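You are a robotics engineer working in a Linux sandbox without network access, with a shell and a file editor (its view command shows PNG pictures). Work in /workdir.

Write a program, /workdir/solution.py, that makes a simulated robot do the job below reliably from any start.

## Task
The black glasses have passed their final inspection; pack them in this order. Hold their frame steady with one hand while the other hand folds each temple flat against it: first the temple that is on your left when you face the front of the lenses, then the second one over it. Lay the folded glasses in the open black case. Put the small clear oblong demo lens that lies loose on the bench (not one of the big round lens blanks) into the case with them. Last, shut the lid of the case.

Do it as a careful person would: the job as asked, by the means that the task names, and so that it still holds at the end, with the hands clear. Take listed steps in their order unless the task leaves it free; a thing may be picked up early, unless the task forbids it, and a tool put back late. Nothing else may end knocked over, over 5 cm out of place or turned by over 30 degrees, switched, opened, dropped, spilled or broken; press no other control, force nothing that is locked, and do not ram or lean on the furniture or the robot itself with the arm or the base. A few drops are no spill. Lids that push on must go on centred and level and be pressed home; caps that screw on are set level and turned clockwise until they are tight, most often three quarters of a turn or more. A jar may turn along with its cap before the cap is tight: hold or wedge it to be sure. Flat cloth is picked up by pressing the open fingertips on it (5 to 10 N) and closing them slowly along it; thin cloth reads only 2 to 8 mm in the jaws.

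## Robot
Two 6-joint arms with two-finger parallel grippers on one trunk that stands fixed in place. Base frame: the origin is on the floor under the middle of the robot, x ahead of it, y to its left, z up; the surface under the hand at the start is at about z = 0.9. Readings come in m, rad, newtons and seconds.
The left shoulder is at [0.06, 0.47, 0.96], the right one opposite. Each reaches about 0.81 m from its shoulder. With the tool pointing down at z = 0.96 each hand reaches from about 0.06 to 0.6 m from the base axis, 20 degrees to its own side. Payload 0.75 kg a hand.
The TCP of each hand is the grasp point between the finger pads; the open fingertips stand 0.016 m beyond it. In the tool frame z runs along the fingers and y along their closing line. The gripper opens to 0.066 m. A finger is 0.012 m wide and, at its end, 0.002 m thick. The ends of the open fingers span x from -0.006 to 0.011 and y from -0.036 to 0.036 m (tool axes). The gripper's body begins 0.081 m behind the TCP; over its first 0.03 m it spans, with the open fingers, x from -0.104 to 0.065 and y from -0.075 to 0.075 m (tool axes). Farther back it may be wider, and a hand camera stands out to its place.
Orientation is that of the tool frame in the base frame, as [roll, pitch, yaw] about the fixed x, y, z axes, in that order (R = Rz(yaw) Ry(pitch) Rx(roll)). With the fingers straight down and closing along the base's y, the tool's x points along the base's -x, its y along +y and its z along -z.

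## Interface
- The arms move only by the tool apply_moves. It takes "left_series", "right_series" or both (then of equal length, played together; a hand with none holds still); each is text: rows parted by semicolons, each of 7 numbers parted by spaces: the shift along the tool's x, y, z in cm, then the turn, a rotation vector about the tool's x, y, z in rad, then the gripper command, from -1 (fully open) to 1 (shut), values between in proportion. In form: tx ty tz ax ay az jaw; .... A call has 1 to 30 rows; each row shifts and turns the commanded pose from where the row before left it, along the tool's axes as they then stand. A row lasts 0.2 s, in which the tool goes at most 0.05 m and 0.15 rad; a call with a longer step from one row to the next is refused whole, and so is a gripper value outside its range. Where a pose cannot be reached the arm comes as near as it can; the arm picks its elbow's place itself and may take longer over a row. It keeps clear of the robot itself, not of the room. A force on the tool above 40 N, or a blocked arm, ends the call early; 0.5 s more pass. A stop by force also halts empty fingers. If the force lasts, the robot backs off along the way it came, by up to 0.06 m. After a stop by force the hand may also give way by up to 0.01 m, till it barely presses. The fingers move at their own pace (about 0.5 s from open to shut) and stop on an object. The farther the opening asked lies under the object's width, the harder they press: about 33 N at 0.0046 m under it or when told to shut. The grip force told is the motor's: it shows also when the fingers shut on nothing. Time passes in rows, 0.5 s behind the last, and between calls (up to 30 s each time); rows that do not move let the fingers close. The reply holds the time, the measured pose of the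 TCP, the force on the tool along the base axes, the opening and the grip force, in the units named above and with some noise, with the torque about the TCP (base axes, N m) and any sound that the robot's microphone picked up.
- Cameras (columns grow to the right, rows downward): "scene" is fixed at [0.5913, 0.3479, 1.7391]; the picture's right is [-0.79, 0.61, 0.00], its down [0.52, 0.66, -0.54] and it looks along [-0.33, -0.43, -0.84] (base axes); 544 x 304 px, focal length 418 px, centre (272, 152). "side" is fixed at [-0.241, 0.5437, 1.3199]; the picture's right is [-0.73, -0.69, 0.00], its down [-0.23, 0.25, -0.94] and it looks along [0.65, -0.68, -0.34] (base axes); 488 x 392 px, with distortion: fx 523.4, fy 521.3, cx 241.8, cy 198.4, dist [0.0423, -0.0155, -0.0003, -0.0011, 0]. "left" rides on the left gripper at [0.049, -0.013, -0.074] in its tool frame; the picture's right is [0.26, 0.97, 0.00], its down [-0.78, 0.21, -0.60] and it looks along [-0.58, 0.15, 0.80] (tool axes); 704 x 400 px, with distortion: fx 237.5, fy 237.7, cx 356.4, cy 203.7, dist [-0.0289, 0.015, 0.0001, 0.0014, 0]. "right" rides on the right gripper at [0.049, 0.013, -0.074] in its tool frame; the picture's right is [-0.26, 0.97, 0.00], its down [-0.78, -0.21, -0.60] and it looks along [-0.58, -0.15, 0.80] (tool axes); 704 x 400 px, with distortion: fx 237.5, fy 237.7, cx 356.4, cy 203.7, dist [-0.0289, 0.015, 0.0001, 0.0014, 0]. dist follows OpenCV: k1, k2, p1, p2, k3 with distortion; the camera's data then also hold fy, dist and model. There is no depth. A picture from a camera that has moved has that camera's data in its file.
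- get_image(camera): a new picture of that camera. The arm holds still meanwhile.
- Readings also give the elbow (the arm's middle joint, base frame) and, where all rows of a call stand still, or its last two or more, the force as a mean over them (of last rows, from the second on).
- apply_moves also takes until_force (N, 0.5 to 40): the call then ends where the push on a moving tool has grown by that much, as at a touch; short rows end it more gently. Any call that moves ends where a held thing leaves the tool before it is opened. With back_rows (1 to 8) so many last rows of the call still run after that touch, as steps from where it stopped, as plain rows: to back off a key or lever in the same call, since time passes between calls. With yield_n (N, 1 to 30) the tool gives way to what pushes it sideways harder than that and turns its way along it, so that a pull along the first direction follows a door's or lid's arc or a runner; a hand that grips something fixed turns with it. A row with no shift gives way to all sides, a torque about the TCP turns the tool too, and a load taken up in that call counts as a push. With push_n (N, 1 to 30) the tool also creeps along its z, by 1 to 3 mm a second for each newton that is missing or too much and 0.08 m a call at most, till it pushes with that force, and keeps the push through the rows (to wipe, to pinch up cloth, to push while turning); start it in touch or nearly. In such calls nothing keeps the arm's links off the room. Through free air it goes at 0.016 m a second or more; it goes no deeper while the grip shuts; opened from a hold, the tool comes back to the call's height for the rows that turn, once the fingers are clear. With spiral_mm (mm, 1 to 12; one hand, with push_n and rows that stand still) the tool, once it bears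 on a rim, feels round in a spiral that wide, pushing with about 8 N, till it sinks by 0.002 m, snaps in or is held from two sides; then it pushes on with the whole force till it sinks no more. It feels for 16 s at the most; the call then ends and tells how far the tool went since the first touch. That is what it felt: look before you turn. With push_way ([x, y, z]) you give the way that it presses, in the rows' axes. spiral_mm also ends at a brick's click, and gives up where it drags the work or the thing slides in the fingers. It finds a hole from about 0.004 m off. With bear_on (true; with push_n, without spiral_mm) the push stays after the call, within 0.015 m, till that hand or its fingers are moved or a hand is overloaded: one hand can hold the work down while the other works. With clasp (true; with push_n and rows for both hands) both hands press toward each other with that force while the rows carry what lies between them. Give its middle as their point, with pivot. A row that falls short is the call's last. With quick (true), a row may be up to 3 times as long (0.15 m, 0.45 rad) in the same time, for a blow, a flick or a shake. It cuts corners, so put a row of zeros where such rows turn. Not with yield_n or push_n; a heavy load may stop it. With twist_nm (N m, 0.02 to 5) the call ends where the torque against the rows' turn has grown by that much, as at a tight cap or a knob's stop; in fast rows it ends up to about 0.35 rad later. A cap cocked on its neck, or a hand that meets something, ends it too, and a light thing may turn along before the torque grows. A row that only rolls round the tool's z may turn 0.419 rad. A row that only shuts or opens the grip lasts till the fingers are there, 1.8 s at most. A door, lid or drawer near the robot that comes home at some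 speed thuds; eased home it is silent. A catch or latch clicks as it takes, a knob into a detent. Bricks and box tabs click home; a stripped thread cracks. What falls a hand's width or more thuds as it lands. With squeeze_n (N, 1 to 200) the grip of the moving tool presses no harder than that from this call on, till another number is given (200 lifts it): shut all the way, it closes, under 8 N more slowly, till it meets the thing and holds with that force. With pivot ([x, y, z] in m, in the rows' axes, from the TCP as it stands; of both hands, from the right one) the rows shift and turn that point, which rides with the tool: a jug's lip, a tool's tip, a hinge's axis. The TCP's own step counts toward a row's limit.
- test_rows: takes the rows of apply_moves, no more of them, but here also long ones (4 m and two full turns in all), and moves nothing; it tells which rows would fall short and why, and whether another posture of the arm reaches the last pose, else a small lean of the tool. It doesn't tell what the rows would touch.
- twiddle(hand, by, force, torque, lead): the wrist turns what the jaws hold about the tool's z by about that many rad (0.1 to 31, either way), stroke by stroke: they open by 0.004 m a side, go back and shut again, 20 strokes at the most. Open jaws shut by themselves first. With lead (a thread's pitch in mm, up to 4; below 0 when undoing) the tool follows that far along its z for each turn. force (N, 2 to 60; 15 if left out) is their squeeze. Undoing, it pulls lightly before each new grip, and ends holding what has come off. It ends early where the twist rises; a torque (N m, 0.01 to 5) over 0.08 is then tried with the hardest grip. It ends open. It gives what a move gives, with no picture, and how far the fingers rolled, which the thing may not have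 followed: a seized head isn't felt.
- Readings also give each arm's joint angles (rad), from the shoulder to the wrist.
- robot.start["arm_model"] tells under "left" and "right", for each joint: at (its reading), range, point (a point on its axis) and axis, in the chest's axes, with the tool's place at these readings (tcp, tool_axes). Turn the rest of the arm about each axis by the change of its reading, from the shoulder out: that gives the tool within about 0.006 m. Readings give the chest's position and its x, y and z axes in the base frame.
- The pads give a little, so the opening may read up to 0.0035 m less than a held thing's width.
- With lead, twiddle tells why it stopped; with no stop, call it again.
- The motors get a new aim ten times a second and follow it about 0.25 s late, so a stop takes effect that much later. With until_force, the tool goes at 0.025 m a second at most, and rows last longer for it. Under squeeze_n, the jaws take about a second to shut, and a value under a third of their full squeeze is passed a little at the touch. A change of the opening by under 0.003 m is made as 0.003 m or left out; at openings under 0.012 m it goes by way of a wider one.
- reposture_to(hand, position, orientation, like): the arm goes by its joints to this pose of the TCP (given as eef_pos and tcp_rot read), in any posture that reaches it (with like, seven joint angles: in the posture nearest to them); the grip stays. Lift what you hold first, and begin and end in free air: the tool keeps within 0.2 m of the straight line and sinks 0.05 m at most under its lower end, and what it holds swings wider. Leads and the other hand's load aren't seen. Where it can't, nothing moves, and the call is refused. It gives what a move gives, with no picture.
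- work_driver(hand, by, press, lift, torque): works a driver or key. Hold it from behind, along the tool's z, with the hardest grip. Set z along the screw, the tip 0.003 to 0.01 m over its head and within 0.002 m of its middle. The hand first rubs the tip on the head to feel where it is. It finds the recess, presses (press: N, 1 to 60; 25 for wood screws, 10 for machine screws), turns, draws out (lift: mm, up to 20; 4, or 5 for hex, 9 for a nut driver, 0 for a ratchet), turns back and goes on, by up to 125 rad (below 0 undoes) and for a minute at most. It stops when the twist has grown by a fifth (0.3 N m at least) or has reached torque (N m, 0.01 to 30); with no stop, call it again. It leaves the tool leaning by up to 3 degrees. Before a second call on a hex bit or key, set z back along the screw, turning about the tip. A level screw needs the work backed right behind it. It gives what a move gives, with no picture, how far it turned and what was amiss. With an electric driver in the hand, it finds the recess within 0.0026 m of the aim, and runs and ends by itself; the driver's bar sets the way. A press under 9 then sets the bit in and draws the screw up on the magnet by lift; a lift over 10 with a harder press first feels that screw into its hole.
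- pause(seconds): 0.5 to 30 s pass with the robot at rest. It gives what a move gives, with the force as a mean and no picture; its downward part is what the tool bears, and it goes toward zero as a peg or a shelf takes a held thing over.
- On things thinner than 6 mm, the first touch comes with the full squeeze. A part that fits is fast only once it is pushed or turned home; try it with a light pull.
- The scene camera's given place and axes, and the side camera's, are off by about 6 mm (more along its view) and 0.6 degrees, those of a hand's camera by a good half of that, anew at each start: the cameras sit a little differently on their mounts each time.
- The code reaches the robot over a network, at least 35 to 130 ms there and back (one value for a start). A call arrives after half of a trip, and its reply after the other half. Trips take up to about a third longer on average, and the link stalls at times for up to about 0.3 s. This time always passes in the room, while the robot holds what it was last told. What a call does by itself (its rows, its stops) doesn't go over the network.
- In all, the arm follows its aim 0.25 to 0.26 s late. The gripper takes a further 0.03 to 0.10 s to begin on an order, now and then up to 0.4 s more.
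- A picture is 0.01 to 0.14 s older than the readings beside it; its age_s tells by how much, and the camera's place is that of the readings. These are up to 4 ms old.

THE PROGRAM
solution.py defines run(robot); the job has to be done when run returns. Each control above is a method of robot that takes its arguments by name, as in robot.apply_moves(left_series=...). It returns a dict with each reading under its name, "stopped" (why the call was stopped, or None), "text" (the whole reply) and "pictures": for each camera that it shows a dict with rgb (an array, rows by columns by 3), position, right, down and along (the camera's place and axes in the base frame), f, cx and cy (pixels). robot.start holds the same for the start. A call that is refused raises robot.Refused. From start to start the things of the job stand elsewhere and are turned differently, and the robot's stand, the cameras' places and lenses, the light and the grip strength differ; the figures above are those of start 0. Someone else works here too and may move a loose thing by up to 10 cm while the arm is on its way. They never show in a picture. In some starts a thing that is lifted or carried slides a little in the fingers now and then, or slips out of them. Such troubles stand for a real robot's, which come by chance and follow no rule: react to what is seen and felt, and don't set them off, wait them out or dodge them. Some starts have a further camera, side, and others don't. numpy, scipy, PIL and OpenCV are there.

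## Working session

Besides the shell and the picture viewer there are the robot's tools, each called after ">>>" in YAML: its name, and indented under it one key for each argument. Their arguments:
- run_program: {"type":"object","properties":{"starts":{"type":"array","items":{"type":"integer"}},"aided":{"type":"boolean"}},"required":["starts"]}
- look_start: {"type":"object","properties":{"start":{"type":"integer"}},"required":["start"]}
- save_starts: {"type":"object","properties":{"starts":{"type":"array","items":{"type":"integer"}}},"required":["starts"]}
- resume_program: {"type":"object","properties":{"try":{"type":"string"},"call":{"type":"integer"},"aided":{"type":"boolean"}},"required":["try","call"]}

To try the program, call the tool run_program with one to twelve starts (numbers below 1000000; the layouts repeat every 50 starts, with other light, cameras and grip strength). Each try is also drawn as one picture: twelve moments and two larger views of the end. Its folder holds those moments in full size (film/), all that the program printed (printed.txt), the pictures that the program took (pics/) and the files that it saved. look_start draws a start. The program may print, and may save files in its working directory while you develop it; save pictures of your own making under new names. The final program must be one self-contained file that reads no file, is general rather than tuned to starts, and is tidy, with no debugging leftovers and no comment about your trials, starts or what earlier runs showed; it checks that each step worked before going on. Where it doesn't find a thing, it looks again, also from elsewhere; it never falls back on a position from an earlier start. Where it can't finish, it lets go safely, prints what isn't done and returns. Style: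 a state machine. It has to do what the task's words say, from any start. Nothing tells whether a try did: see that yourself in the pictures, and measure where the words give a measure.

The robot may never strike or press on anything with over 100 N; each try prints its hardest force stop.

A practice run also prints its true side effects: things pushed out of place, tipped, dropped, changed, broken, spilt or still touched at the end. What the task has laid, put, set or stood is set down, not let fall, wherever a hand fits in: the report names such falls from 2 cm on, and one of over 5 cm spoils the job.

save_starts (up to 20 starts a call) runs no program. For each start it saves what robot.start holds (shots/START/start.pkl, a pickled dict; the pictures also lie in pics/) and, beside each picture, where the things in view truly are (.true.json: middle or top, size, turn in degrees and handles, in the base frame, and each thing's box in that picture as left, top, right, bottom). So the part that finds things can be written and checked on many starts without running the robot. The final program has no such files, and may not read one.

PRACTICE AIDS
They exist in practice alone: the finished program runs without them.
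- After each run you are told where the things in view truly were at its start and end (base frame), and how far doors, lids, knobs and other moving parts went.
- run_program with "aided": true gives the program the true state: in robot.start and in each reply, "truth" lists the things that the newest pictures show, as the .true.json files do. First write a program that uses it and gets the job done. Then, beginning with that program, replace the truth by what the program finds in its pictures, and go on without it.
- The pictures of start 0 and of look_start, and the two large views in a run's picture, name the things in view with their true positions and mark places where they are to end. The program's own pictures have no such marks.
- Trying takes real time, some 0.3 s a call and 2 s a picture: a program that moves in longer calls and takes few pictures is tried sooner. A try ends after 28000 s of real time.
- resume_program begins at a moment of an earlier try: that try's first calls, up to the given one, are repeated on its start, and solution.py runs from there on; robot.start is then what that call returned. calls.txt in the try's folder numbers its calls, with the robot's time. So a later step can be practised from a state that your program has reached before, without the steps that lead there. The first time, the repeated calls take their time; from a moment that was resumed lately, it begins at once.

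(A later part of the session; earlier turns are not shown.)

```bash
cd /workdir/dev; cat parts/p3* parts/p4*
```

```text
# ---------------------------------------------------------------- pictures

# Convex parts of a finger, as seen from the hand's camera: x, y beyond its inner tip, z.
FINGER_PARTS = [
    np.array([[-0.003, 0, TIP], [0.008, 0, TIP], [0.008, 0.002, TIP], [-0.003, 0.002, TIP],
              [-0.028, 0.003, -0.04], [0.019, 0.003, -0.04], [0.019, 0.024, -0.04], [-0.028, 0.024, -0.04]]),
    np.array([[x, y, z] for y in (0.003, 0.027) for x, z in
              ((-0.028, -0.04), (0.018, -0.037), (0.026, -0.046), (0.027, -0.056), (0.018, -0.072),
               (-0.036, -0.072))])]


def camera_pose(picture):
    u, _, v = np.linalg.svd(np.column_stack([picture["right"], picture["down"], picture["along"]]))
    return frame(u @ v, picture["position"])


def sample(image, pixels):
    """Values of a float image at fractional pixels; NaN outside it."""
    flat = pixels.reshape(-1, 2).astype(np.float32)
    padded = np.pad(flat, ((0, 256 - len(flat) % 256), (0, 0))).reshape(-1, 256, 2)
    values = cv2.remap(image, padded, None, cv2.INTER_LINEAR, borderValue=np.nan)
    return values.ravel()[:len(flat)].reshape(pixels.shape[:-1])


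def fixed(pixels):
    """Pixels in the fixed-point form that OpenCV draws with shift=3."""
    return np.round(np.clip(pixels, -4000, 4000) * 8).astype(np.int32)


class View:
    """A hand camera's picture, with the pose that it was truly taken from."""

    def __init__(self, picture, arm, other):
        self.rgb = np.ascontiguousarray(picture["rgb"][..., :3])
        self.focal = np.array([picture["f"], picture.get("fy", picture["f"])])
        self.centre = np.array([picture["cx"], picture["cy"]])
        self.bend = np.array(picture.get("dist", np.zeros(5)), float)
        self.arm, self.read, self.width = arm, arm.read, arm.width
        self.other = (other, other.read, other.width)
        self.place()

    def place(self):
        """Set the pose from the arm's calibration, and mark what the two hands hide."""
        self.tool = self.arm.forward(self.read + self.arm.zero)
        self.pose = self.tool @ self.arm.mount
        hidden = np.zeros(self.rgb.shape[:2], np.uint8)
        for part, side in itertools.product(FINGER_PARTS, (-1, 1)):
            corners = carry(self.tool, (part + [0, self.width / 2, 0]) * [1, side, 1])
            cv2.fillConvexPoly(hidden, cv2.convexHull(fixed(self.project(corners))), 1, shift=3)
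        other, read, width = self.other
        balls = other.balls(read + other.zero, width)
        centres = carry(inverse(self.pose), balls[:, :3])
        coarse = np.mgrid[2:hidden.shape[0]:4, 2:hidden.shape[1]:4][::-1]
        nearest = self.rays(coarse.reshape(2, -1).T) @ centres.T
        struck = ((nearest > 0) & ((centres ** 2).sum(1) - nearest ** 2 < balls[:, 3] ** 2)).any(1)
        hidden |= cv2.resize(struck.reshape(coarse.shape[1:]).astype(np.uint8), hidden.shape[::-1])
        self.hidden = cv2.dilate(hidden, np.ones((5, 5), np.uint8)) > 0
        self.layers = {}

    def from_frame(self, pose):
        """The same view, with its place told in another frame."""
        twin = copy.copy(self)
        twin.pose = inverse(pose) @ self.pose
        return twin

    def depth(self, points):
        return (points - self.pose[:3, 3]) @ self.pose[:3, 2]

    def project(self, points, pose=None):
        pose = self.pose if pose is None else pose
        seen = (points - pose[:3, 3]) @ pose[:3, :3]
        flat = seen[..., :2] / np.maximum(seen[..., 2:], 1e-3)
        x, y = flat[..., 0], flat[..., 1]
        r = np.minimum(x * x + y * y, 3.5)
        k1, k2, p1, p2, k3 = self.bend
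        gain = 1 + r * (k1 + r * (k2 + r * k3))
        tangential = np.clip([2 * p1 * x * y + p2 * (r + 2 * x * x), p1 * (r + 2 * y * y) + 2 * p2 * x * y], -0.1, 0.1)
        return np.stack([x * gain + tangential[0], y * gain + tangential[1]], -1) * self.focal + self.centre

    def rays(self, pixels):
        """Unit directions of pixels, in the camera's axes."""
        lens = np.array([[self.focal[0], 0, self.centre[0]], [0, self.focal[1], self.centre[1]], [0, 0, 1]])
        flat = cv2.undistortPoints(np.reshape(pixels, (-1, 1, 2)).astype(float), lens, self.bend)[:, 0]
        return unit(np.column_stack([flat, np.ones(len(flat))]))

    def layer(self, cue):
        """The picture filtered by a cue, NaN where the hands hide it."""
        if cue not in self.layers:
            self.layers[cue] = np.where(self.hidden, np.nan, cue(self)).astype(np.float32)
        return self.layers[cue]

    def sees(self, points):
        return np.isfinite(sample(self.layer(green), self.project(points))) & (self.depth(points) > 0.02)


# ---------------------------------------------------------------- self-calibration

# Spread of the joints' zeros, the camera's place and the camera's turn, for one arm.
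CALIBRATION_SPREAD = np.r_[rad([0.9, 0.4, 0.4, 2.5, 2.5, 2.5]), [0.004] * 3, rad([0.4] * 3)]


def features(view):
    grey = cv2.cvtColor(view.rgb, cv2.COLOR_RGB2GRAY)
    allowed = 1 - cv2.dilate(view.hidden.astype(np.uint8), np.ones((15, 15), np.uint8))
    sift = cv2.SIFT_create(contrastThreshold=0.012, enable_precise_upscale=True)
    points, looks = sift.detectAndCompute((255 * (grey / 255) ** 0.7).astype(np.uint8), allowed)
    if len(points) < 2:
        return np.zeros((0, 3)), np.zeros((0, 128))
    return view.rays([point.pt for point in points]), np.sqrt(looks / looks.sum(1, keepdims=True))


def matches(views):
    """Rows of (view, view, ray, ray) for the features that two views share."""
    found = [features(view) for view in views]
    rows = [np.zeros((0, 8))]
    for (i, (rays_i, looks_i)), (j, (rays_j, looks_j)) in itertools.combinations(enumerate(found), 2):
        if len(rays_i) and len(rays_j):
            unlike = np.sqrt(np.maximum(0, 2 - 2 * looks_i @ looks_j.T))
            best, two = unlike.argmin(1), np.sort(unlike, 1)[:, :2]
            keep = (two[:, 0] < 0.8 * two[:, 1]) & (unlike.argmin(0)[best] == np.arange(len(best)))
            rows.append(np.column_stack([np.tile([i, j], (keep.sum(), 1)), rays_i[keep], rays_j[best[keep]]]))
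    return np.vstack(rows)


def fingertips(views):
    """Pixels of the two open fingers' outermost corners: the fingers stay dark in all views."""
    view = views[0]
    lightest = np.max([v.rgb[..., 1] for v in views], 0).astype(np.float32)
    lightest = cv2.resize(lightest, None, fx=4, fy=4, interpolation=cv2.INTER_LINEAR)
    tips = []
    for side in (-1, 1):
        corner = np.array([0.008, side * (view.width / 2 + 0.0003), TIP])
        u, v = np.round(view.project(corner, view.arm.told_mount) * 4).astype(int)
        left, top = u - 240, max(v - 200, 0)
        patch = lightest[top:v + 320, left:u + 240]
        dark = patch < (np.percentile(patch, 5) + np.percentile(patch, 80)) / 2
        _, labels, stats, _ = cv2.connectedComponentsWithStats(dark.astype(np.uint8))
        rows, columns = np.nonzero(labels == 1 + stats[1:, cv2.CC_STAT_AREA].argmax())
        k = np.argmin(rows + 0.7 * side * columns)
        tips.append((corner, (np.array([columns[k] + left, rows[k] + top]) + 0.5) / 4 - 0.5))
    return tips


def calibrate(arms, views):
    """Find the joints' true zeros and the cameras' true mounts; returns how many matches agree."""
    tips = {arm: [view for view in views if view.arm is arm and view.width > WIDEST - 0.003] for arm in arms}
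    tips = {arm: (group[0], fingertips(group)) for arm, group in tips.items()}
    shared = matches(views)
    pairs = shared[:, :2].astype(int)

    def split(guess):
        return {arm: (part[:6], arm.told_mount @ frame(turn(part[9:]), part[6:9]))
                for arm, part in zip(arms, guess.reshape(2, 12))}

    def misfit(guess):
        parts = split(guess)
        poses = np.array([v.arm.forward(v.read + parts[v.arm][0]) @ parts[v.arm][1] for v in views])
        a = np.einsum("nij,nj->ni", poses[pairs[:, 0], :3, :3], shared[:, 2:5])
        b = np.einsum("nij,nj->ni", poses[pairs[:, 1], :3, :3], shared[:, 5:8])
        base = poses[pairs[:, 1], :3, 3] - poses[pairs[:, 0], :3, 3]
        across_a, across_b = np.cross(base, a), np.cross(base, b)
        skew = (across_a * b).sum(1) / np.sqrt((across_a ** 2 + across_b ** 2).sum(1) + 1e-12)
        off = [view.project(corner, parts[arm][1]) - pixel
               for arm, (view, corners) in tips.items() for corner, pixel in corners]
        return np.concatenate([skew * views[0].focal[0], *off])

    guess, spread = np.zeros(24), np.tile(CALIBRATION_SPREAD, 2)
    for scale in (14, 10, 7, 5, 3.5, 2.5, 1.7, 1.2, 0.9, 0.7, 0.6, 0.6, 0.6):
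        error = misfit(guess)
        slopes = np.array([(misfit(guess + 1e-5 * axis) - error) / 1e-5 for axis in np.eye(24)])
        weight = 1 / (1.5 * scale * (1 + (error / scale) ** 2)) ** 2
        weight[len(pairs):] = 1 / 0.6 ** 2
        guess -= np.linalg.solve((slopes * weight) @ slopes.T + np.diag(spread ** -2),
                                 (slopes * weight) @ error + guess / spread ** 2)
    for arm, (zero, mount) in split(guess).items():
        arm.zero, arm.mount = zero, mount
    for view in views:
        view.place()
    return int((np.abs(misfit(guess)[:len(pairs)]) < 1).sum())


def green(view):
    return view.rgb[..., 1]


# ---------------------------------------------------------------- the bench and what stands on it

BENCH = 0.9


def yellowness(view):
    rgb = cv2.GaussianBlur(view.rgb.astype(np.float32), (0, 0), 1.5) + 4
    return np.log(rgb[..., 0] / rgb[..., 2])


def floor_plan(xs, ys, z):
    """A grid of points at one height."""
    return np.stack(np.meshgrid(xs, ys, [z], indexing="ij"), -1)[:, :, 0]


class Room:
    """A height map: space is free where a camera has looked through it at the bare bench."""

    CELL, TALL = 0.01, 0.32
    XS, YS = np.arange(0.05, 0.85, CELL), np.arange(-0.7, 0.7, CELL)

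    def __init__(self, views):
        self.plan = floor_plan(self.XS, self.YS, BENCH)
        work = self.plan[(np.abs(self.plan[..., 0] - 0.38) < 0.12) & (np.abs(self.plan[..., 1]) < 0.4)]
        self.shade = {}
        for arm in {view.arm for view in views}:
            seen = np.hstack([[sample(view.layer(cue), view.project(work)) for cue in (yellowness, green)]
                              for view in views if view.arm is arm])
            seen = seen[:, seen[1] > 0.6 * np.nanpercentile(seen[1], 80)]
            self.shade[arm] = np.percentile(seen[0], 60), np.median(seen[1])
        height = np.full(self.plan.shape[:2], self.TALL)
        for view, z in itertools.product(views, np.arange(0, self.TALL, self.CELL)):
            points = self.plan[height > z] + z * UP
            free = (sample(view.layer(self.bare), view.project(points)) > 0.99) & (view.depth(points) > 0.02)
            height[height > z] = np.where(free, z, height[height > z])
        self.edge = self.XS[np.argmax((height[:, np.abs(self.YS) < 0.25] == 0).mean(1) > 0.5)]
        self.height = ndimage.grey_closing(ndimage.grey_opening(height, 2), 3)
        self.height[self.XS < self.edge + 0.05] = 0
        self.leave_out([])

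    def bare(self, view):
        """1 where the picture shows the bench itself."""
        yellow, light = self.shade[view.arm]
        like = (np.abs(yellowness(view) - yellow - 0.01) < 0.075) & (green(view) > 0.4 * light)
        return cv2.erode(like.astype(np.uint8), np.ones((5, 5), np.uint8))

    def leave_out(self, things):
        """Take things whose shape is known off the map, and work out the distances to the rest."""
        for thing in things:
            off = cKDTree(thing.points()[:, :2]).query(self.plan[..., :2])[0]
            self.height[(off < 0.025) & (self.height < 0.13) | (off < 0.015) & (self.height < self.TALL)] = 0
        solid = self.height[..., None] > np.arange(0.015, 0.45, self.CELL)
        self.distance = ndimage.distance_transform_edt(~solid, self.CELL)

    def clearance(self, balls):
        """How far each ball is from what stands on the bench."""
        cells = (balls[:, :3] - [self.XS[0], self.YS[0], BENCH + 0.015]) / self.CELL
        return ndimage.map_coordinates(self.distance, cells.T, order=1, mode="nearest") - balls[:, 3]

    def bears(self, points):
        """Whether there is empty bench under all these points."""
        i, j = np.round((points[:, :2] - [self.XS[0], self.YS[0]]) / self.CELL).astype(int).T
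        return points[:, 0].min() > self.edge + 0.025 and self.height[i, j].max() < 0.015
```

```bash
cd /workdir/dev; cat parts/p5*
```

```text
# ---------------------------------------------------------------- the things, and fitting them to pictures

class Thing:
    """A known shape with a pose and hinge angles. In the pictures, its cue is lower than around it."""

    def __init__(self, pose, angles=()):
        self.pose, self.angles = pose, np.array(angles, float)
        self.support, self.probes = 0.0, 0

    @property
    def merit(self):
        return (self.support - 0.2) * self.probes

    @property
    def seen(self):
        return self.support > self.CONVINCING and self.probes > 30

    def points(self):
        return carry(self.pose, self.shape())

    def middle(self):
        return self.points().mean(0)

    def off(self, other):
        """How far this outline lies from another one."""
        return np.percentile(cKDTree(other.points()).query(self.points())[0], 90)

    def shapes(self, any_way=False):
        """The ways that it is likely to lie on the bench, or else all that it can."""
        return [self.lying(np.eye(3), BENCH)]

    def wires(self):
        """The points that show as lines."""
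        return self.points()

    @classmethod
    def lines(cls, view):
        """How much each pixel looks like a line of this thing."""
        cue = cv2.GaussianBlur(cls.cue(view).astype(np.float32), (0, 0), 0.7)
        dip = cv2.morphologyEx(cue, cv2.MORPH_BLACKHAT, np.ones((cls.LINE, cls.LINE), np.uint8))
        return cls.strength(dip, cue + dip)

    @classmethod
    def strength(cls, step, around):
        """From 0 to 1: how clear an edge a step in the cue makes; less will do in the shade."""
        return np.minimum(step / np.minimum(cls.CONTRAST, 0.3 * np.abs(around) + 5), 1)

    def changed(self, by):
        """A copy that is shifted, turned about its middle and bent at its hinges."""
        pose = frame(turn(by[3:6]) @ self.pose[:3, :3], self.pose[:3, 3] + by[:3])
        return type(self)(pose, self.angles + by[6:])

    def placed(self, pose):
        return type(self)(pose, self.angles)

    def bent(self, angles):
        return type(self)(self.pose, angles)

    def lying(self, axes, level):
        """A copy with these axes that rests on a surface, over the origin."""
        lowest = (self.shape() @ axes[2]).min() - self.SKIN
        return self.placed(frame(axes, [0, 0, level - lowest]))

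    def wire_edges(self, view, pixels, strands, girth):
        """Both edges of thin parts: point numbers, outward normals, half widths in pixels."""
        index = np.concatenate(strands)
        along = unit(np.vstack([np.gradient(pixels[strand], axis=0) for strand in strands]))
        normal = along[:, ::-1] * [1, -1]
        across = normal @ view.pose[:3, :2].T @ self.pose[:3, :3]
        half = norm(across * girth, axis=1) * view.focal[0] / np.maximum(view.depth(self.points()[index]), 0.02)
        return np.tile(index, 2), np.vstack([normal, -normal]), np.tile(half, 2)

    def feel(self, view, shifts):
        """For the shape's edges in view: how well the picture shows an edge at each sideways shift."""
        points = self.points()
        pixels = view.project(points)
        index, normal, half = self.edges(view, pixels)
        seen = view.sees(points[index])
        index, normal, half = index[seen], normal[seen], half[seen, None]

        def profile(offset):
            at = pixels[index, None] + normal[:, None] * (shifts + offset)[..., None]
            return sample(view.layer(self.cue), at)

        inner = np.where(half > 0, np.maximum(half - 1.3, 0), -1.3)
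        around = profile(half + 1.3)
        step = np.maximum(np.nan_to_num(around - profile(inner)), 0)
        crest = (step / (ndimage.maximum_filter1d(step, 9, axis=1) + 1e-6)) ** 4
        return index, normal, self.strength(step, np.nan_to_num(around)) ** 2 * crest

    def settle(self, views, spread, tries=8):
        """The best of several fits, begun from poses scattered within the spread."""
        scatter = np.random.default_rng(0).normal(size=(tries, len(spread))) * np.arange(tries)[:, None] / tries
        return best(self.changed(by * spread).fit(views, spread, 10) for by in scatter)

    def judge(self, views):
        """Count the edges that are in view, and the share that the pictures bear out beyond chance."""
        edges = np.vstack([self.feel(view, np.arange(-8, 8.1, 0.5))[2] for view in views])
        inside, on, outside = (edges[:, first:first + 7].max(1).sum() for first in (2, 13, 24))
        self.support, self.probes = (on - min(inside, outside)) / (len(edges) + 5), len(edges)
        return self

    def fit(self, views, spread, reach=14):
        """The thing moved, within a spread for each freedom, until its edges lie on those pictured."""
        spread = np.array(spread, float)
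        by = np.zeros(len(spread))
        for span in (reach, max(reach / 2, 5), 4):
            shifts = np.arange(-span, span + 0.1, 0.5)
            now = self.changed(by)
            nudged = np.array([self.changed(by + nudge).points() for nudge in np.diag(spread * 0.01)])
            slopes, edges = [], []
            for view in views:
                index, normal, edge = now.feel(view, shifts)
                moved = view.project(nudged[:, index]) - view.project(now.points()[index])
                slopes.append((moved * normal).sum(2).T / 0.01)
                edges.append(edge)
            slopes, edges = np.vstack(slopes), np.vstack(edges)
            step = np.zeros(len(spread))
            for blur in np.geomspace(span / 2, span / 6, 14):
                pull = edges * np.exp(-0.5 * ((shifts - (slopes @ step)[:, None]) / blur) ** 2)
                total = pull.sum(1) + 1e-9
                weighted = slopes.T * (total / (total + 0.6) / (1.5 + 0.5 * blur ** 2))
                step = np.linalg.solve(weighted @ slopes + np.eye(len(spread)),
                                       weighted @ (pull @ shifts / total) - by / spread)
            by = by + step * spread
        return self.changed(by).judge(views)


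def mirrored(points):
    return points * [-1, 1, 1]


class Glasses(Thing):
    """x runs along the front, y toward the temples' ends, z away from the brow line."""

    NAME, CONTRAST, LINE, CONVINCING, SKIN = "glasses", 40, 17, 0.42, 0.002
    RESTING = [0.006, 0.006, 0.003, 0.02, 0.02, 0.08, 0.01, 0.01]
    PACKED = [0.005, 0.005, 0.003, 0.06, 0.06, 0.08, 0.003, 0.003]
    HELD = [0.0004, 0.001, 0.0004, 0.015, 0.005, 0.015, 0.02, 0.02]  # these two in the tool's axes
    SLID = [0.004, 0.001, 0.005, 0.015, 0.08, 0.015, 0.01, 0.01]
    AS_FOUND, FOLDED = [0, 0], rad([89, 85])  # the second temple comes to rest on the first
    RIM = curve([[9.7, -10.6], [12.2, 1.4], [15.8, 12.4], [25.4, 17.0], [39.4, 16.7], [55.5, 15.5],
                 [62.7, 6.9], [65.4, -5.8], [64.0, -14.2], [49.6, -16.5], [35.2, -15.9], [18.5, -15.6]], 32, True)
    RIM = np.column_stack([RIM[:, 0], 1.642 * RIM[:, 0] ** 2 + 0.0135 * RIM[:, 1] - 0.0066, RIM[:, 1]])
    BRIDGE = np.array([[x, -0.0065, -0.0122] for x in (-0.004, 0, 0.004)])
    TEMPLE = curve([[70.0, 5.9, -12.4], [71.4, 30.4, -12.9], [72.4, 54.5, -13.5], [72.3, 81.1, -14.2],
                    [70.0, 103.5, -13.8], [68.0, 115.3, -9.9], [65.3, 130.1, -2.4], [62.7, 143.1, 5.2]], 24)
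    HINGE = np.array([0.067, 0.0055, -0.013])
    STRANDS = np.split(np.arange(115), [32, 64, 67, 91])
    LINKS = np.concatenate([strand[:-1] for strand in STRANDS])
    GIRTH = np.array([[2.45, 2.4, 2.45]] * 64 + [[5.5, 2.4, 5.5]] * 3
                     + 2 * [[2.4, 2.4, height] for height in (5.2, 4.0, 3.5) for _ in range(8)]) / 1000

    @staticmethod
    def cue(view):
        return 2.0 * view.rgb[..., 1] - view.rgb[..., 0]

    def folded(self, temple):
        return self.angles[temple] > self.FOLDED[temple] - rad(5)

    def swung(self, temple, angle):
        return self.bent(np.where(np.arange(2) == temple, angle, self.angles))

    def temple_shown(self, view, temple):
        """The angle of a temple that a view bears out best; 0 where it does not show the temple."""
        shifts = np.arange(-4, 4.1, 0.5)

        def gain(angle):
            index, _, edges = self.swung(temple, angle).feel(view, shifts)
            hits = (edges * np.exp(-0.5 * (shifts / 2.5) ** 2)).max(1)[np.isin(index, self.STRANDS[3 + temple])]
            return (hits - 0.3).sum()

        angle = max(np.arange(0, self.FOLDED[temple] + 0.005, rad(0.5)), key=gain)
        return angle if gain(angle) > 2 else 0.0

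    def shape(self):
        first, second = (carry(about(rz(angle), self.HINGE), self.TEMPLE) for angle in self.angles)
        return np.vstack([mirrored(self.RIM), self.RIM, self.BRIDGE, mirrored(first), second])

    def edges(self, view, pixels):
        """The edges of the wires, where they do not run into one another."""
        index, normal, half = self.wire_edges(view, pixels, self.STRANDS, self.GIRTH)
        beside = pixels[index] + normal * (half[:, None] + 2)
        first, run = pixels[self.LINKS], pixels[self.LINKS + 1] - pixels[self.LINKS]
        along = np.clip(((beside[:, None] - first) * run).sum(2) / ((run ** 2).sum(1) + 1e-9), 0, 1)
        free = (norm(beside[:, None] - first - along[..., None] * run, axis=2) > half[self.LINKS] + 0.5).all(1)
        return index[free], normal[free], half[free]


class Lens(Thing):
    """The demo lens; only its pale edge shows. x runs along it."""

    NAME, CONTRAST, LINE, CONVINCING, SKIN = "demo lens", 12, 7, 0.37, 0.0025
    RESTING = [0.005, 0.005, 0.002, 0.015, 0.015, 0.15]
    PACKED = [0.006, 0.006, 0.005, 0.3, 0.3, 0.2]
    HELD = [0.0002, 0.0002, 0.0002, 0.01, 0.01, 0.01]
    SLID = [0.006, 0.002, 0.003, 0.1, 0.3, 0.2]
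    AS_FOUND = []
    HALF = [[25.3, 0, 0], [24.3, 9.1, 0], [13.6, 15.3, 0], [0, 15.7, 0], [-13.6, 15.3, 0], [-24.3, 9.1, 0]]
    EDGE = curve(HALF + [[-x, -y, z] for x, y, z in HALF], 40, True)

    @staticmethod
    def cue(view):
        return view.rgb[..., 0] - 2.0 * view.rgb[..., 2]

    def shape(self):
        return self.EDGE

    def edges(self, view, pixels):
        return self.wire_edges(view, pixels, [np.arange(len(self.EDGE))], 0.0007)


class Case(Thing):
    """Two shells. x runs along them, y toward the hinge; the origin is halfway up the lower one."""

    NAME, CONTRAST, LINE, CONVINCING, SKIN = "case", 30, 17, 0.4, 0.0
    RESTING = [0.006, 0.006, 0.003, 0.015, 0.015, 0.08, 0.04]
    HALF = [[24.4, -34.5], [45.7, -35.7], [64.4, -32.4], [79.5, -23.5], [85, -11.1], [85.5, 1], [83.7, 12.9],
            [75, 24], [59.4, 30.9], [40.4, 33.8]]
    RIM = curve([[0, -32.6]] + HALF + [[0, 34.6]] + [[-x, y] for x, y in HALF[::-1]], 56, True)
    FLAP = (RIM[:, 1] > 0) & (np.abs(RIM[:, 0]) < 0.042)  # the lining covers the rim at the hinge
    HINGE = np.array([0, 0.038, 0.015])
    FLOOR, OPEN = -0.012, rad(138)
    AS_FOUND = [OPEN]
    PUSHED = [0.01, 0.01, 0.0005, 0.005, 0.005, 0.12, 0.06]
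    # Rings of each shell: height from the rim, and the share of the rim's length and width.
    BASE = [(0, 1, 1), (-0.005, 1.01, 1.03), (-0.016, 1.005, 0.99), (-0.026, 0.945, 0.9), (-0.03, 0.85, 0.6)]
    LID = [(0, 1, 1.01), (0.0065, 1, 1.01), (0.014, 0.96, 0.94), (0.017, 0.82, 0.66), (0.0185, 0.5, 0.3)]
    cue = staticmethod(green)

    def shell(self, rings):
        return np.vstack([np.column_stack([self.RIM * [x, y], np.full(len(self.RIM), self.HINGE[2] + z)])
                          for z, x, y in rings])

    def shape(self):
        return np.vstack([self.shell(self.BASE), carry(about(rx(-self.angles[0]), self.HINGE), self.shell(self.LID))])

    def shapes(self, any_way=False):
        tipped = self.bent([self.OPEN]).lying(rx(self.OPEN - np.pi), BENCH)
        angles = np.linspace(0, self.OPEN, 7) if any_way else self.angles
        return [self.bent([angle]).lying(np.eye(3), BENCH) for angle in angles] + [tipped]

    def holds(self, thing):
        """Whether a thing lies within the lower shell, low enough for the lid to shut."""
        inside = carry(inverse(self.pose), thing.points())
        rim = self.RIM.astype(np.float32)
        out = max(-cv2.pointPolygonTest(rim, (x, y), True) for x, y, _ in inside)
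        return out < 0.004 and inside[:, 2].max() < self.HINGE[2] + 0.017

    def wires(self):
        return self.points().reshape(2, -1, 3)[:, :len(self.RIM)].reshape(-1, 3)

    def edges(self, view, pixels):
        """The outline of the two shells, and the inner edge of each rim that the camera looks into."""
        points = self.points()
        shells = np.split(np.arange(len(points)), 2)
        rims = [shell[:len(self.RIM)] for shell in shells]
        shells = [shell[view.depth(points[shell]) > 0.02] for shell in shells]
        found = [(np.zeros(0, int), np.zeros((0, 2)), np.zeros(0))]
        if min(map(len, shells)) < 60:
            return found[0]
        hulls = [shell[cv2.convexHull(pixels[shell].astype(np.float32), returnPoints=False)[:, 0]] for shell in shells]
        for own, other, rim, shell in zip(hulls, hulls[::-1], rims, shells):
            def outward(loop):
                normal = unit(np.roll(pixels[loop], -1, 0) - np.roll(pixels[loop], 1, 0))[:, ::-1] * [1, -1]
                return normal * np.sign((normal * (pixels[loop] - pixels[loop].mean(0))).sum())

            def beyond(loop):
                cover = pixels[other].astype(np.float32)
                return np.array([-cv2.pointPolygonTest(cover, tuple(p), True) for p in pixels[loop]])

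            shown = beyond(own) > 0
            found.append((own[shown], outward(own)[shown], np.zeros(shown.sum())))
            middle = points[rim].mean(0)
            if unit(middle - points[shell].mean(0)) @ unit(view.pose[:3, 3] - middle) > 0.35:
                half = 0.0012 * view.focal[0] / np.maximum(view.depth(points[rim]), 0.02)
                shown = (beyond(rim) > 2) & ~self.FLAP
                found.append((rim[shown], -outward(rim)[shown], half[shown]))
        return [np.concatenate(column) for column in zip(*found)]


def best(things):
    return max(things, key=lambda thing: thing.merit)


def search(shapes, views, middle, reach, count=5):
    """The best fit of these shapes, which stand over the origin, within reach of a place."""
    cell, rung = 0.003, 0.004
    xs, ys = (np.arange(at - far, at + far, cell) for at, far in zip(middle, np.broadcast_to(reach, 2)))
    rim = int(0.17 / cell)
    slices, peaks = {}, []

    def evidence(height):
        if height not in slices:
            plan = floor_plan(xs[0] + cell * np.arange(-rim, len(xs) + rim),
                              ys[0] + cell * np.arange(-rim, len(ys) + rim), height * rung)
            seen = np.array([np.where(view.depth(plan) > 0.02,
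                                      sample(view.layer(shapes[0].lines), view.project(plan)), np.nan)
                             for view in views])
            mean = (np.nansum(seen, 0) / (np.isfinite(seen).sum(0) + 1)).astype(np.float32)
            slices[height] = cv2.GaussianBlur(mean, (0, 0), 0.7) - cv2.GaussianBlur(mean, (0, 0), 3)
        return slices[height]

    yaws = np.arange(72) * np.pi / 36
    for shape in shapes:
        score = np.zeros((len(yaws), len(xs), len(ys)), np.float32)
        for layer, yaw in zip(score, yaws):
            cells = np.round(shape.wires() @ rz(yaw).T / [cell, cell, rung]).astype(int) + [rim, rim, 0]
            for i, j, height in cells:
                layer += evidence(height)[i:i + len(xs), j:j + len(ys)]
        tops = np.argwhere(score == ndimage.maximum_filter(score, 7, mode=("wrap", "nearest", "nearest")))
        for k, i, j in tops[np.argsort(-score[tuple(tops.T)])[:count]]:
            peaks.append(shape.placed(frame(rz(yaws[k]), [xs[i], ys[j], 0]) @ shape.pose))

    def rank(fit):
        thing, height = fit
        resting = np.exp(-((thing.pose[2, 3] - height) / 0.018) ** 2)
        return (thing.support * resting - thing.CONVINCING) * np.sqrt(thing.probes) if thing.probes > 30 else -np.inf

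    return max(((thing.fit(views, thing.RESTING, 8), thing.pose[2, 3]) for thing in peaks), key=rank)[0]
```

```bash
cd /workdir/dev; cat parts/p6*
```

```text
# ---------------------------------------------------------------- where the hands go

AMPLE = 0.012  # slack beyond which one way is as good as another
LEFT_TEMPLE, RIGHT_TEMPLE = 0, 1
FOLDED = Glasses.FOLDED
Grip = collections.namedtuple("Grip", "pose opening squeeze press width")


def at_tips(axes, point):
    """The tool's pose that has these axes and puts the fingertips at a point."""
    return frame(axes, point - axes @ TIPS)


def frame_grips(any_way=False):
    """Pinches on one lens of the glasses; unless any way will do, the camera has the temples in view."""
    for lean, side, flip in itertools.product(rad([0, 12, -12, 24, -24]), (-1, 1), (-1, 1)):
        if any_way or flip == side:
            axes = rz(side * rad(5)) @ ry(lean) @ rz(np.pi * (flip < 0)) @ DOWN
            tips = [side * 0.035, -0.0012, 0.012] + 0.01 * axes[:, 2]
            yield Grip(at_tips(axes, tips), 0.034, 200, 0.0, 0.007)


def lens_grips(any_way=False):
    """Grips on the lens's edge, with the fingertips on the bench; along it, unless any way will do."""
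    for lean, quarter in itertools.product(rad([0, 10, -10, 20, -20, 30, -30]), range(4)):
        pose = at_tips(rz(quarter * np.pi / 2) @ ry(lean) @ DOWN, [0, 0, 0.005 * abs(lean) - 0.0022])
        if quarter % 2:
            yield Grip(pose, WIDEST, 14, 0.0035, 0.051)
        elif any_way:
            yield Grip(pose, 0.052, 14, 0.0035, 0.031)


def temple_push(temple, angle, slant):
    """In the glasses' frame: shut fingertips against the outer side of a temple at this angle."""
    side = 1 if temple == RIGHT_TEMPLE else -1
    tips = Glasses.HINGE * [side, 1, 1] + rz(side * angle) @ [side * 0.008, 0.085, 0]
    return at_tips(rz(-side * slant[0]) @ rx(-slant[1]) @ rz(np.pi / 2) @ DOWN, tips)


def lid_frame(case, angle):
    return case.pose @ about(rx(-angle), Case.HINGE)


def lid_push(case, angle, axes):
    """Shut fingertips behind the lid's free edge at this angle; they rise a little less than it."""
    radius = np.interp(angle, rad([60, 90, 115]), [0.064, 0.065, 0.069])
    return case.pose @ at_tips(axes, Case.HINGE + rx(-angle - rad(24)) @ [0, -radius, 0])


class Space:
    """What an arm has to keep clear of. Fingers and load may touch the bench and the work, if there is any."""

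    def __init__(self, arm, room, width, other, things, work=(), load=None):
        self.arm, self.room, self.width, self.other, self.at_work = arm, room, width, other, len(work) > 0
        far = [np.full((1, 3), 9.0)]
        self.aside = cKDTree(np.vstack(far + [thing.points() for thing in things]))
        self.all = cKDTree(np.vstack([self.aside.data] + [thing.points() for thing in work]))
        self.load = np.zeros((0, 3)) if load is None else load.points()[::3]

    def slack(self, joints):
        """By how much the arm at these joint angles could be off without harm."""
        reach = 0.15 * leeway(joints)
        if reach < 0:
            return reach
        balls = self.arm.balls(joints, self.width)
        load = np.column_stack([carry(self.arm.forward(joints), self.load), np.full(len(self.load), 0.003)])
        ends, rest = np.vstack([load, balls[:FINGERS]]), balls[FINGERS:]
        wary = rest if self.at_work else np.vstack([ends, rest])
        return min(reach,
                   (wary[:, 2] - wary[:, 3]).min() - BENCH,
                   self.room.clearance(wary).min() - 0.012,
                   self.room.clearance(ends).min() + 0.02,
                   gap(wary, self.other) - 0.015,
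                   gap(ends, self.other[FINGERS:]) - 0.01,
                   (self.all.query(rest[:, :3])[0] - rest[:, 3]).min() - 0.004,
                   (self.aside.query(ends[:, :3])[0] - ends[:, 3]).min())

    def least(self, path, bound=-0.01):
        """The least slack along a path of joint angles; it gives up once that is under a bound."""
        least = AMPLE
        for joints in path:
            least = min(least, self.slack(joints))
            if least <= bound:
                break
        return least

    def along(self, poses, bound=-0.01):
        """The least slack on straight lines through poses."""
        way = poses[:1] + [pose for a, b in zip(poses, poses[1:]) for pose in straight(a, b, 0.04, 0.3)]
        path = [self.arm.solve(pose) for pose in way]
        reach = 0.15 * min(map(leeway, path))
        return reach if reach <= bound else self.least(path, bound)

    def detours(self, start, goal):
        """Places to go by: none at first, then higher and higher ones, then any."""
        yield []
        for rise in (0.025, 0.05, 0.08, 0.12):
            over = [self.arm.solve(self.arm.in_reach(shifted(self.arm.forward(end), rise * UP)))
                    for end in (start, goal)]
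            yield from (over[:1], over[1:], over)
        chance = np.random.default_rng(0)
        for scale in np.linspace(0.1, 0.6, 150):
            aside = scale * chance.normal([0, -0.7, 0.3, 0, 0, 0], [0.7, 0.5, 0.7, 0.7, 0.7, 1])
            yield [start + (goal - start) * t + aside for t in np.sort(chance.uniform(size=2))]

    def route(self, goal):
        """A clear path of joint angles from where the arm is."""
        start = self.arm.joints
        enough = min(AMPLE, self.slack(start), self.slack(goal)) - 0.002

        def options():
            for vias in self.detours(start, goal):
                yield [joints for a, b in zip([start] + vias, vias + [goal]) for joints in self.arm.swing(a, b)]

        return choose(options(), self.least, f"way for the {self.arm.side} arm", enough, min(enough, 0) - 0.006)


def rate(options, slack, enough=AMPLE, least=0.0):
    """The first option with enough slack, or else the one with the most over the least; and its slack."""
    found = None, -1.0
    for option in options:
        value = slack(option, least)
        if value >= enough:
            return option, AMPLE
        if value > least:
            found, least = (option, value), value
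    return found


def choose(options, slack, what, enough=AMPLE, least=0.0):
    found = rate(options, slack, enough, least)[0]
    if found is None:
        raise Setback(f"there is no clear {what}")
    return found


class Planner:
    """Knows where the things are, and works out grips and poses that keep clear of everything else."""

    def __init__(self, body, room):
        self.body, self.room = body, room
        self.things = {}  # by kind: what lies on the bench or in the case
        self.held = {}    # by arm: what it holds, in the tool's frame
        self.packed = set()  # the kinds that lie in the case

    def note(self, thing):
        """Take a new measurement; what lies in the case goes with it."""
        if type(thing) is Case and Case in self.things:
            move = thing.pose @ inverse(self.things[Case].pose)
            for kind in self.packed:
                self.things[kind] = self.things[kind].placed(move @ self.things[kind].pose)
        self.things[type(thing)] = thing

    def space(self, arm, width, work=(), load=None, without=(), other=None):
        """The arm's space, with some things taken as work and some kinds left out."""
        partner = self.body.other(arm)
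        things = list(self.things.values())
        if other is None:
            other = partner.balls(partner.joints, partner.width)
            if partner in self.held:
                things.append(self.in_hand(partner))
        left_out = {type(thing) for thing in [*work, load]} | set(without)
        return Space(arm, self.room, width, other, [thing for thing in things if type(thing) not in left_out],
                     work, load)

    def in_hand(self, arm):
        return self.held[arm].placed(arm.pose @ self.held[arm].pose)

    def home(self, arm):
        return arm.solve(frame(DOWN, [0.24, np.sign(arm.shoulder[1]) * 0.36, BENCH + 0.19]))

    def aside(self, arm):
        """The other arm's balls as it waits for this one to do its work."""
        partner = self.body.other(arm)
        return partner.balls(self.home(partner), WIDEST)

    @staticmethod
    def way_in(arm, pose, drop=None):
        """Two stops before a pose, and the pose. The last stretch is a drop, or else along the fingers."""
        low = arm.in_reach(backed(pose, 0.03) if drop is None else shifted(pose, drop * UP))
        return [arm.in_reach(backed(low, 0.05)), low, pose]

    def viewpoints(self, arm, target, count):
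        """Joint angles from which the hand's camera has a place in clear view, from different sides."""
        space = self.space(arm, WIDEST, load=self.held.get(arm))
        options = []
        for bearing, tilt, roll, distance in itertools.product(
                rad(np.arange(0, 360, 45)), rad([12, 35]), rad(np.arange(0, 360, 45)), (0.21, 0.27)):
            axes = rz(bearing) @ ry(tilt) @ rz(roll) @ DOWN
            camera = target - distance * axes @ unit(np.array([-0.2, 0, 1]))
            pose = frame(axes, camera - axes @ arm.mount[:3, 3])
            joints = arm.solve(pose)
            if pose[2, 3] > BENCH + 0.11 and leeway(joints) > 0.1 and camera[2] - target[2] > 0.7 * distance:
                options.append((joints, camera))
        last, cameras = arm.joints, []
        for _ in range(count):
            options.sort(key=lambda option: np.abs(option[0] - last).sum())
            for joints, camera in options:
                if all(norm(camera - used) > 0.07 for used in cameras) and space.slack(joints) > AMPLE:
                    last = joints
                    cameras.append(camera)
                    yield joints
                    break

    # ---- taking things up and passing them on

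    def grip_slack(self, arm, thing, grip, bound):
        way = self.way_in(arm, thing.pose @ grip.pose)
        if min(leeway(arm.solve(pose)) for pose in way) < 0:
            return -1.0
        return self.space(arm, grip.opening, [thing], other=self.aside(arm)).along(way, bound)

    def packing_grips(self, kind):
        """The grips with which the left hand could do the rest of the work on a thing, and their slack."""
        thing, rated = self.things[kind], []
        for grip in (frame_grips if kind is Glasses else lens_grips)():
            load = thing.placed(inverse(grip.pose))
            slack = self.stowage(load)[1]
            if kind is Glasses and slack > 0:
                slack = min(slack, self.station(load)[1])
            if slack > 0:
                rated.append((grip, slack))
        return rated

    def direct_grip(self, thing, grips, least=0.0):
        """The best of these rated grips for the left hand on a thing, and its slack."""
        return rate(grips, lambda rated, bound: rated[1] if rated[1] <= bound else min(
            rated[1], self.grip_slack(self.body.left, thing, rated[0], bound)), AMPLE * 2 / 3, least)

    def spots(self, thing):
        """Free places for a thing between the arms."""
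        others = cKDTree(np.vstack([other.points()[:, :2] for other in self.things.values()
                                    if type(other) is not type(thing)]))
        shape = thing.lying(np.eye(3), BENCH)
        for x, y, yaw in itertools.product(self.room.edge + np.arange(0.04, 0.24, 0.02),
                                           np.arange(-0.18, 0.11, 0.02), rad(np.arange(0, 360, 20))):
            spot = shape.placed(frame(rz(yaw), [x, y, 0]) @ shape.pose)
            points = spot.points()[::2]
            if self.room.bears(points) and others.query(points[:, :2])[0].min() > 0.025:
                yield spot

    def relay(self, thing, grips, least):
        """An arm and a grip that take a thing to a spot where one of these rated grips fits: all three."""
        def bother(spot):
            stretch = max(norm(spot.pose[:3, 3] - arm.shoulder) for arm in self.body.arms)
            inside = min(spot.points()[:, 0].min() - self.room.edge, 0.05)
            return stretch - inside + 0.01 * apart(spot.pose, thing.pose)[1]

        takes = [(arm, grip, self.grip_slack(arm, thing, grip, 0.0)) for arm in self.body.arms[::-1]
                 for grip in (frame_grips if type(thing) is Glasses else lens_grips)(any_way=True)]
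        takes = [take for take in takes if take[2] > 0]
        most = max([take[2] for take in takes], default=0.0)
        plan = None
        for spot in sorted(self.spots(thing), key=bother):
            then = self.direct_grip(spot, grips, least)[1]
            if then > least:
                take, slack = rate(takes, lambda take, bound: take[2] if take[2] <= bound else min(
                    take[2], then, self.grip_slack(take[0], spot, take[1], bound)), min(then, most), least)
                if slack > least:
                    plan, least = (*take[:2], spot), slack
                if least >= min(most, max(rated[1] for rated in grips)) - 0.002:
                    break
        return plan

    def free_spot(self, arm):
        """A near spot where an arm can set its load down."""
        thing, load = self.in_hand(arm), self.held[arm]

        def slack(spot, bound):
            return self.space(arm, WIDEST, [spot]).along(self.way_in(arm, spot.pose @ inverse(load.pose)), bound)

        spots = sorted(self.spots(thing), key=lambda spot: spot.off(thing))
        return choose(spots, slack, f"spot for the {thing.NAME}", AMPLE / 2, -0.005)

    # ---- folding

    def slant(self, glasses, temple, holder, least=0.0):
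        """How the right hand is best slanted to fold a temple, and its slack."""
        done = glasses.bent(FOLDED * [1, temple == RIGHT_TEMPLE])
        space = self.space(self.body.right, 0.0, [done], other=self.body.left.balls(holder, 0.007))

        def slack(slant, bound):
            poses = [glasses.pose @ temple_push(temple, angle, slant) for angle in rad([-15, 15, 45, 70, 95])]
            return space.along([backed(poses[0], 0.05), *poses, shifted(poses[-1], 0.04 * glasses.pose[:3, 1])], bound)

        return rate(itertools.product(rad([22, 32, 12]), rad([82, 70])), slack, AMPLE / 3, least)

    def station(self, load):
        """Where the left hand best holds the glasses up for the right one, and the slack."""
        holder = self.body.left
        space = self.space(holder, 0.007, load=load, other=self.aside(holder))

        def slack(pose, bound):
            joints = holder.solve(pose @ inverse(load.pose))
            least = space.least([joints])
            for temple in (LEFT_TEMPLE, RIGHT_TEMPLE):
                if least > bound:
                    least = min(least, self.slant(load.placed(pose), temple, joints, bound)[1])
            return least

        poses = (frame(rz(yaw) @ rx(rad(38)), [self.room.edge + x, y, BENCH + z]) for z, x, y, yaw in
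                 itertools.product((0.05, 0.07, 0.1), (0.09, 0.06), (0.02, -0.02, 0.06), rad([155, 140, 170, 125])))
        return rate(poses, slack, AMPLE * 2 / 3)

    # ---- packing

    def berths(self, load):
        """Where a thing may lie in the case, in the case's frame, and the drop that leads there."""
        if type(load) is Glasses:
            for tilt, side in itertools.product(rad([0, 8, -8, 15, -15]), (1, -1)):
                stood = load.bent(FOLDED).lying(rz(np.pi * (side < 0)) @ rx(tilt), Case.FLOOR)
                yield shifted(stood.pose, [0, -0.011 * side, 0]), 0.04
            return
        under = carry(inverse(self.things[Case].pose), self.things[Glasses].points())
        under = under[np.abs(under[:, 0]) < 0.04]
        tops = {y: under[np.abs(under[:, 1] - y) < 0.02, 2].max(initial=Case.FLOOR)
                for y in (0.0, 0.006, -0.006, 0.012, -0.012)}
        y = min(tops, key=lambda y: round(tops[y] / 0.01))
        for tilt, side in itertools.product(rad([0, 10, -10, 20, -20]), (1, -1)):
            yield frame(rz(np.pi * (side < 0)) @ rx(tilt), [0, y, tops[y] + 0.011]), 0.035

    def stowage(self, load, least=0.0):
        """The best berth for what the left hand holds, with its drop, and the slack."""
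        arm, case = self.body.left, self.things[Case]
        glasses = type(load) is Glasses
        space = self.space(arm, 0.02 if glasses else WIDEST, [case] if glasses else [case, self.things[Glasses]],
                           load.bent(FOLDED) if glasses else load, other=self.aside(arm))
        return rate(self.berths(load), lambda berth, bound: space.along(
            self.way_in(arm, case.pose @ berth[0] @ inverse(load.pose), berth[1]), bound), AMPLE * 2 / 3, least)

    # ---- the lid

    def lid_grip(self):
        """A pinch on an end wall of the lid, in the lid's frame, and the angle that it can be turned to."""
        arm, case = self.body.left, self.things[Case]
        space = self.space(arm, 0.03, [case], without=(Glasses, Lens))
        grips = [at_tips(rx(Case.OPEN + lean) @ rz(roll) @ DOWN, [end * 0.083, 0.002, 0.026])
                 for lean in rad([10, 0, 20, 30, 40, -10]) for end in (1, -1) for roll in rad([90, -90])]
        for angle in rad([95, 101, 106, 111, 116]):
            def slack(grip, bound):
                poses = [lid_frame(case, a) @ grip for a in np.linspace(case.angles[0], angle, 4)]
                return space.along(self.way_in(arm, poses[0]) + poses[1:] + [backed(poses[-1], 0.035)], bound)

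            grip = rate(grips, slack, least=0.004 if angle < rad(110) else 0.0)[0]
            if grip is not None:
                return Grip(grip, 0.03, 15, 0.0, 0.0045), angle
        raise Setback("there is no clear grip on the lid")

    def lid_sweep(self, case, axes):
        """The poses that push the lid over: down behind it, and then along its arc."""
        poses = [lid_push(case, angle, axes) for angle in np.linspace(case.angles[0], rad(22), 10)]
        behind = shifted(poses[0], case.pose[:3, :3] @ rx(-case.angles[0]) @ [0, 0, 0.016])
        return self.way_in(self.body.left, behind, 0.04) + poses

    def lid_axes(self):
        """The tool's axes, in the case's frame, for pushing the lid over."""
        case = self.things[Case]
        space = self.space(self.body.left, 0.0, [case], without=(Glasses, Lens))
        options = (rx(lean) @ ry(cant) @ rz(roll) @ DOWN for lean, cant, roll in itertools.product(
            rad([0, -12, 10, 20, 30]), rad([0, 20, -20, 35, -35]), rad([0, 180, 90, 270])))
        return choose(options, lambda axes, bound: space.along(self.lid_sweep(case, axes), bound), "push on the lid")
```

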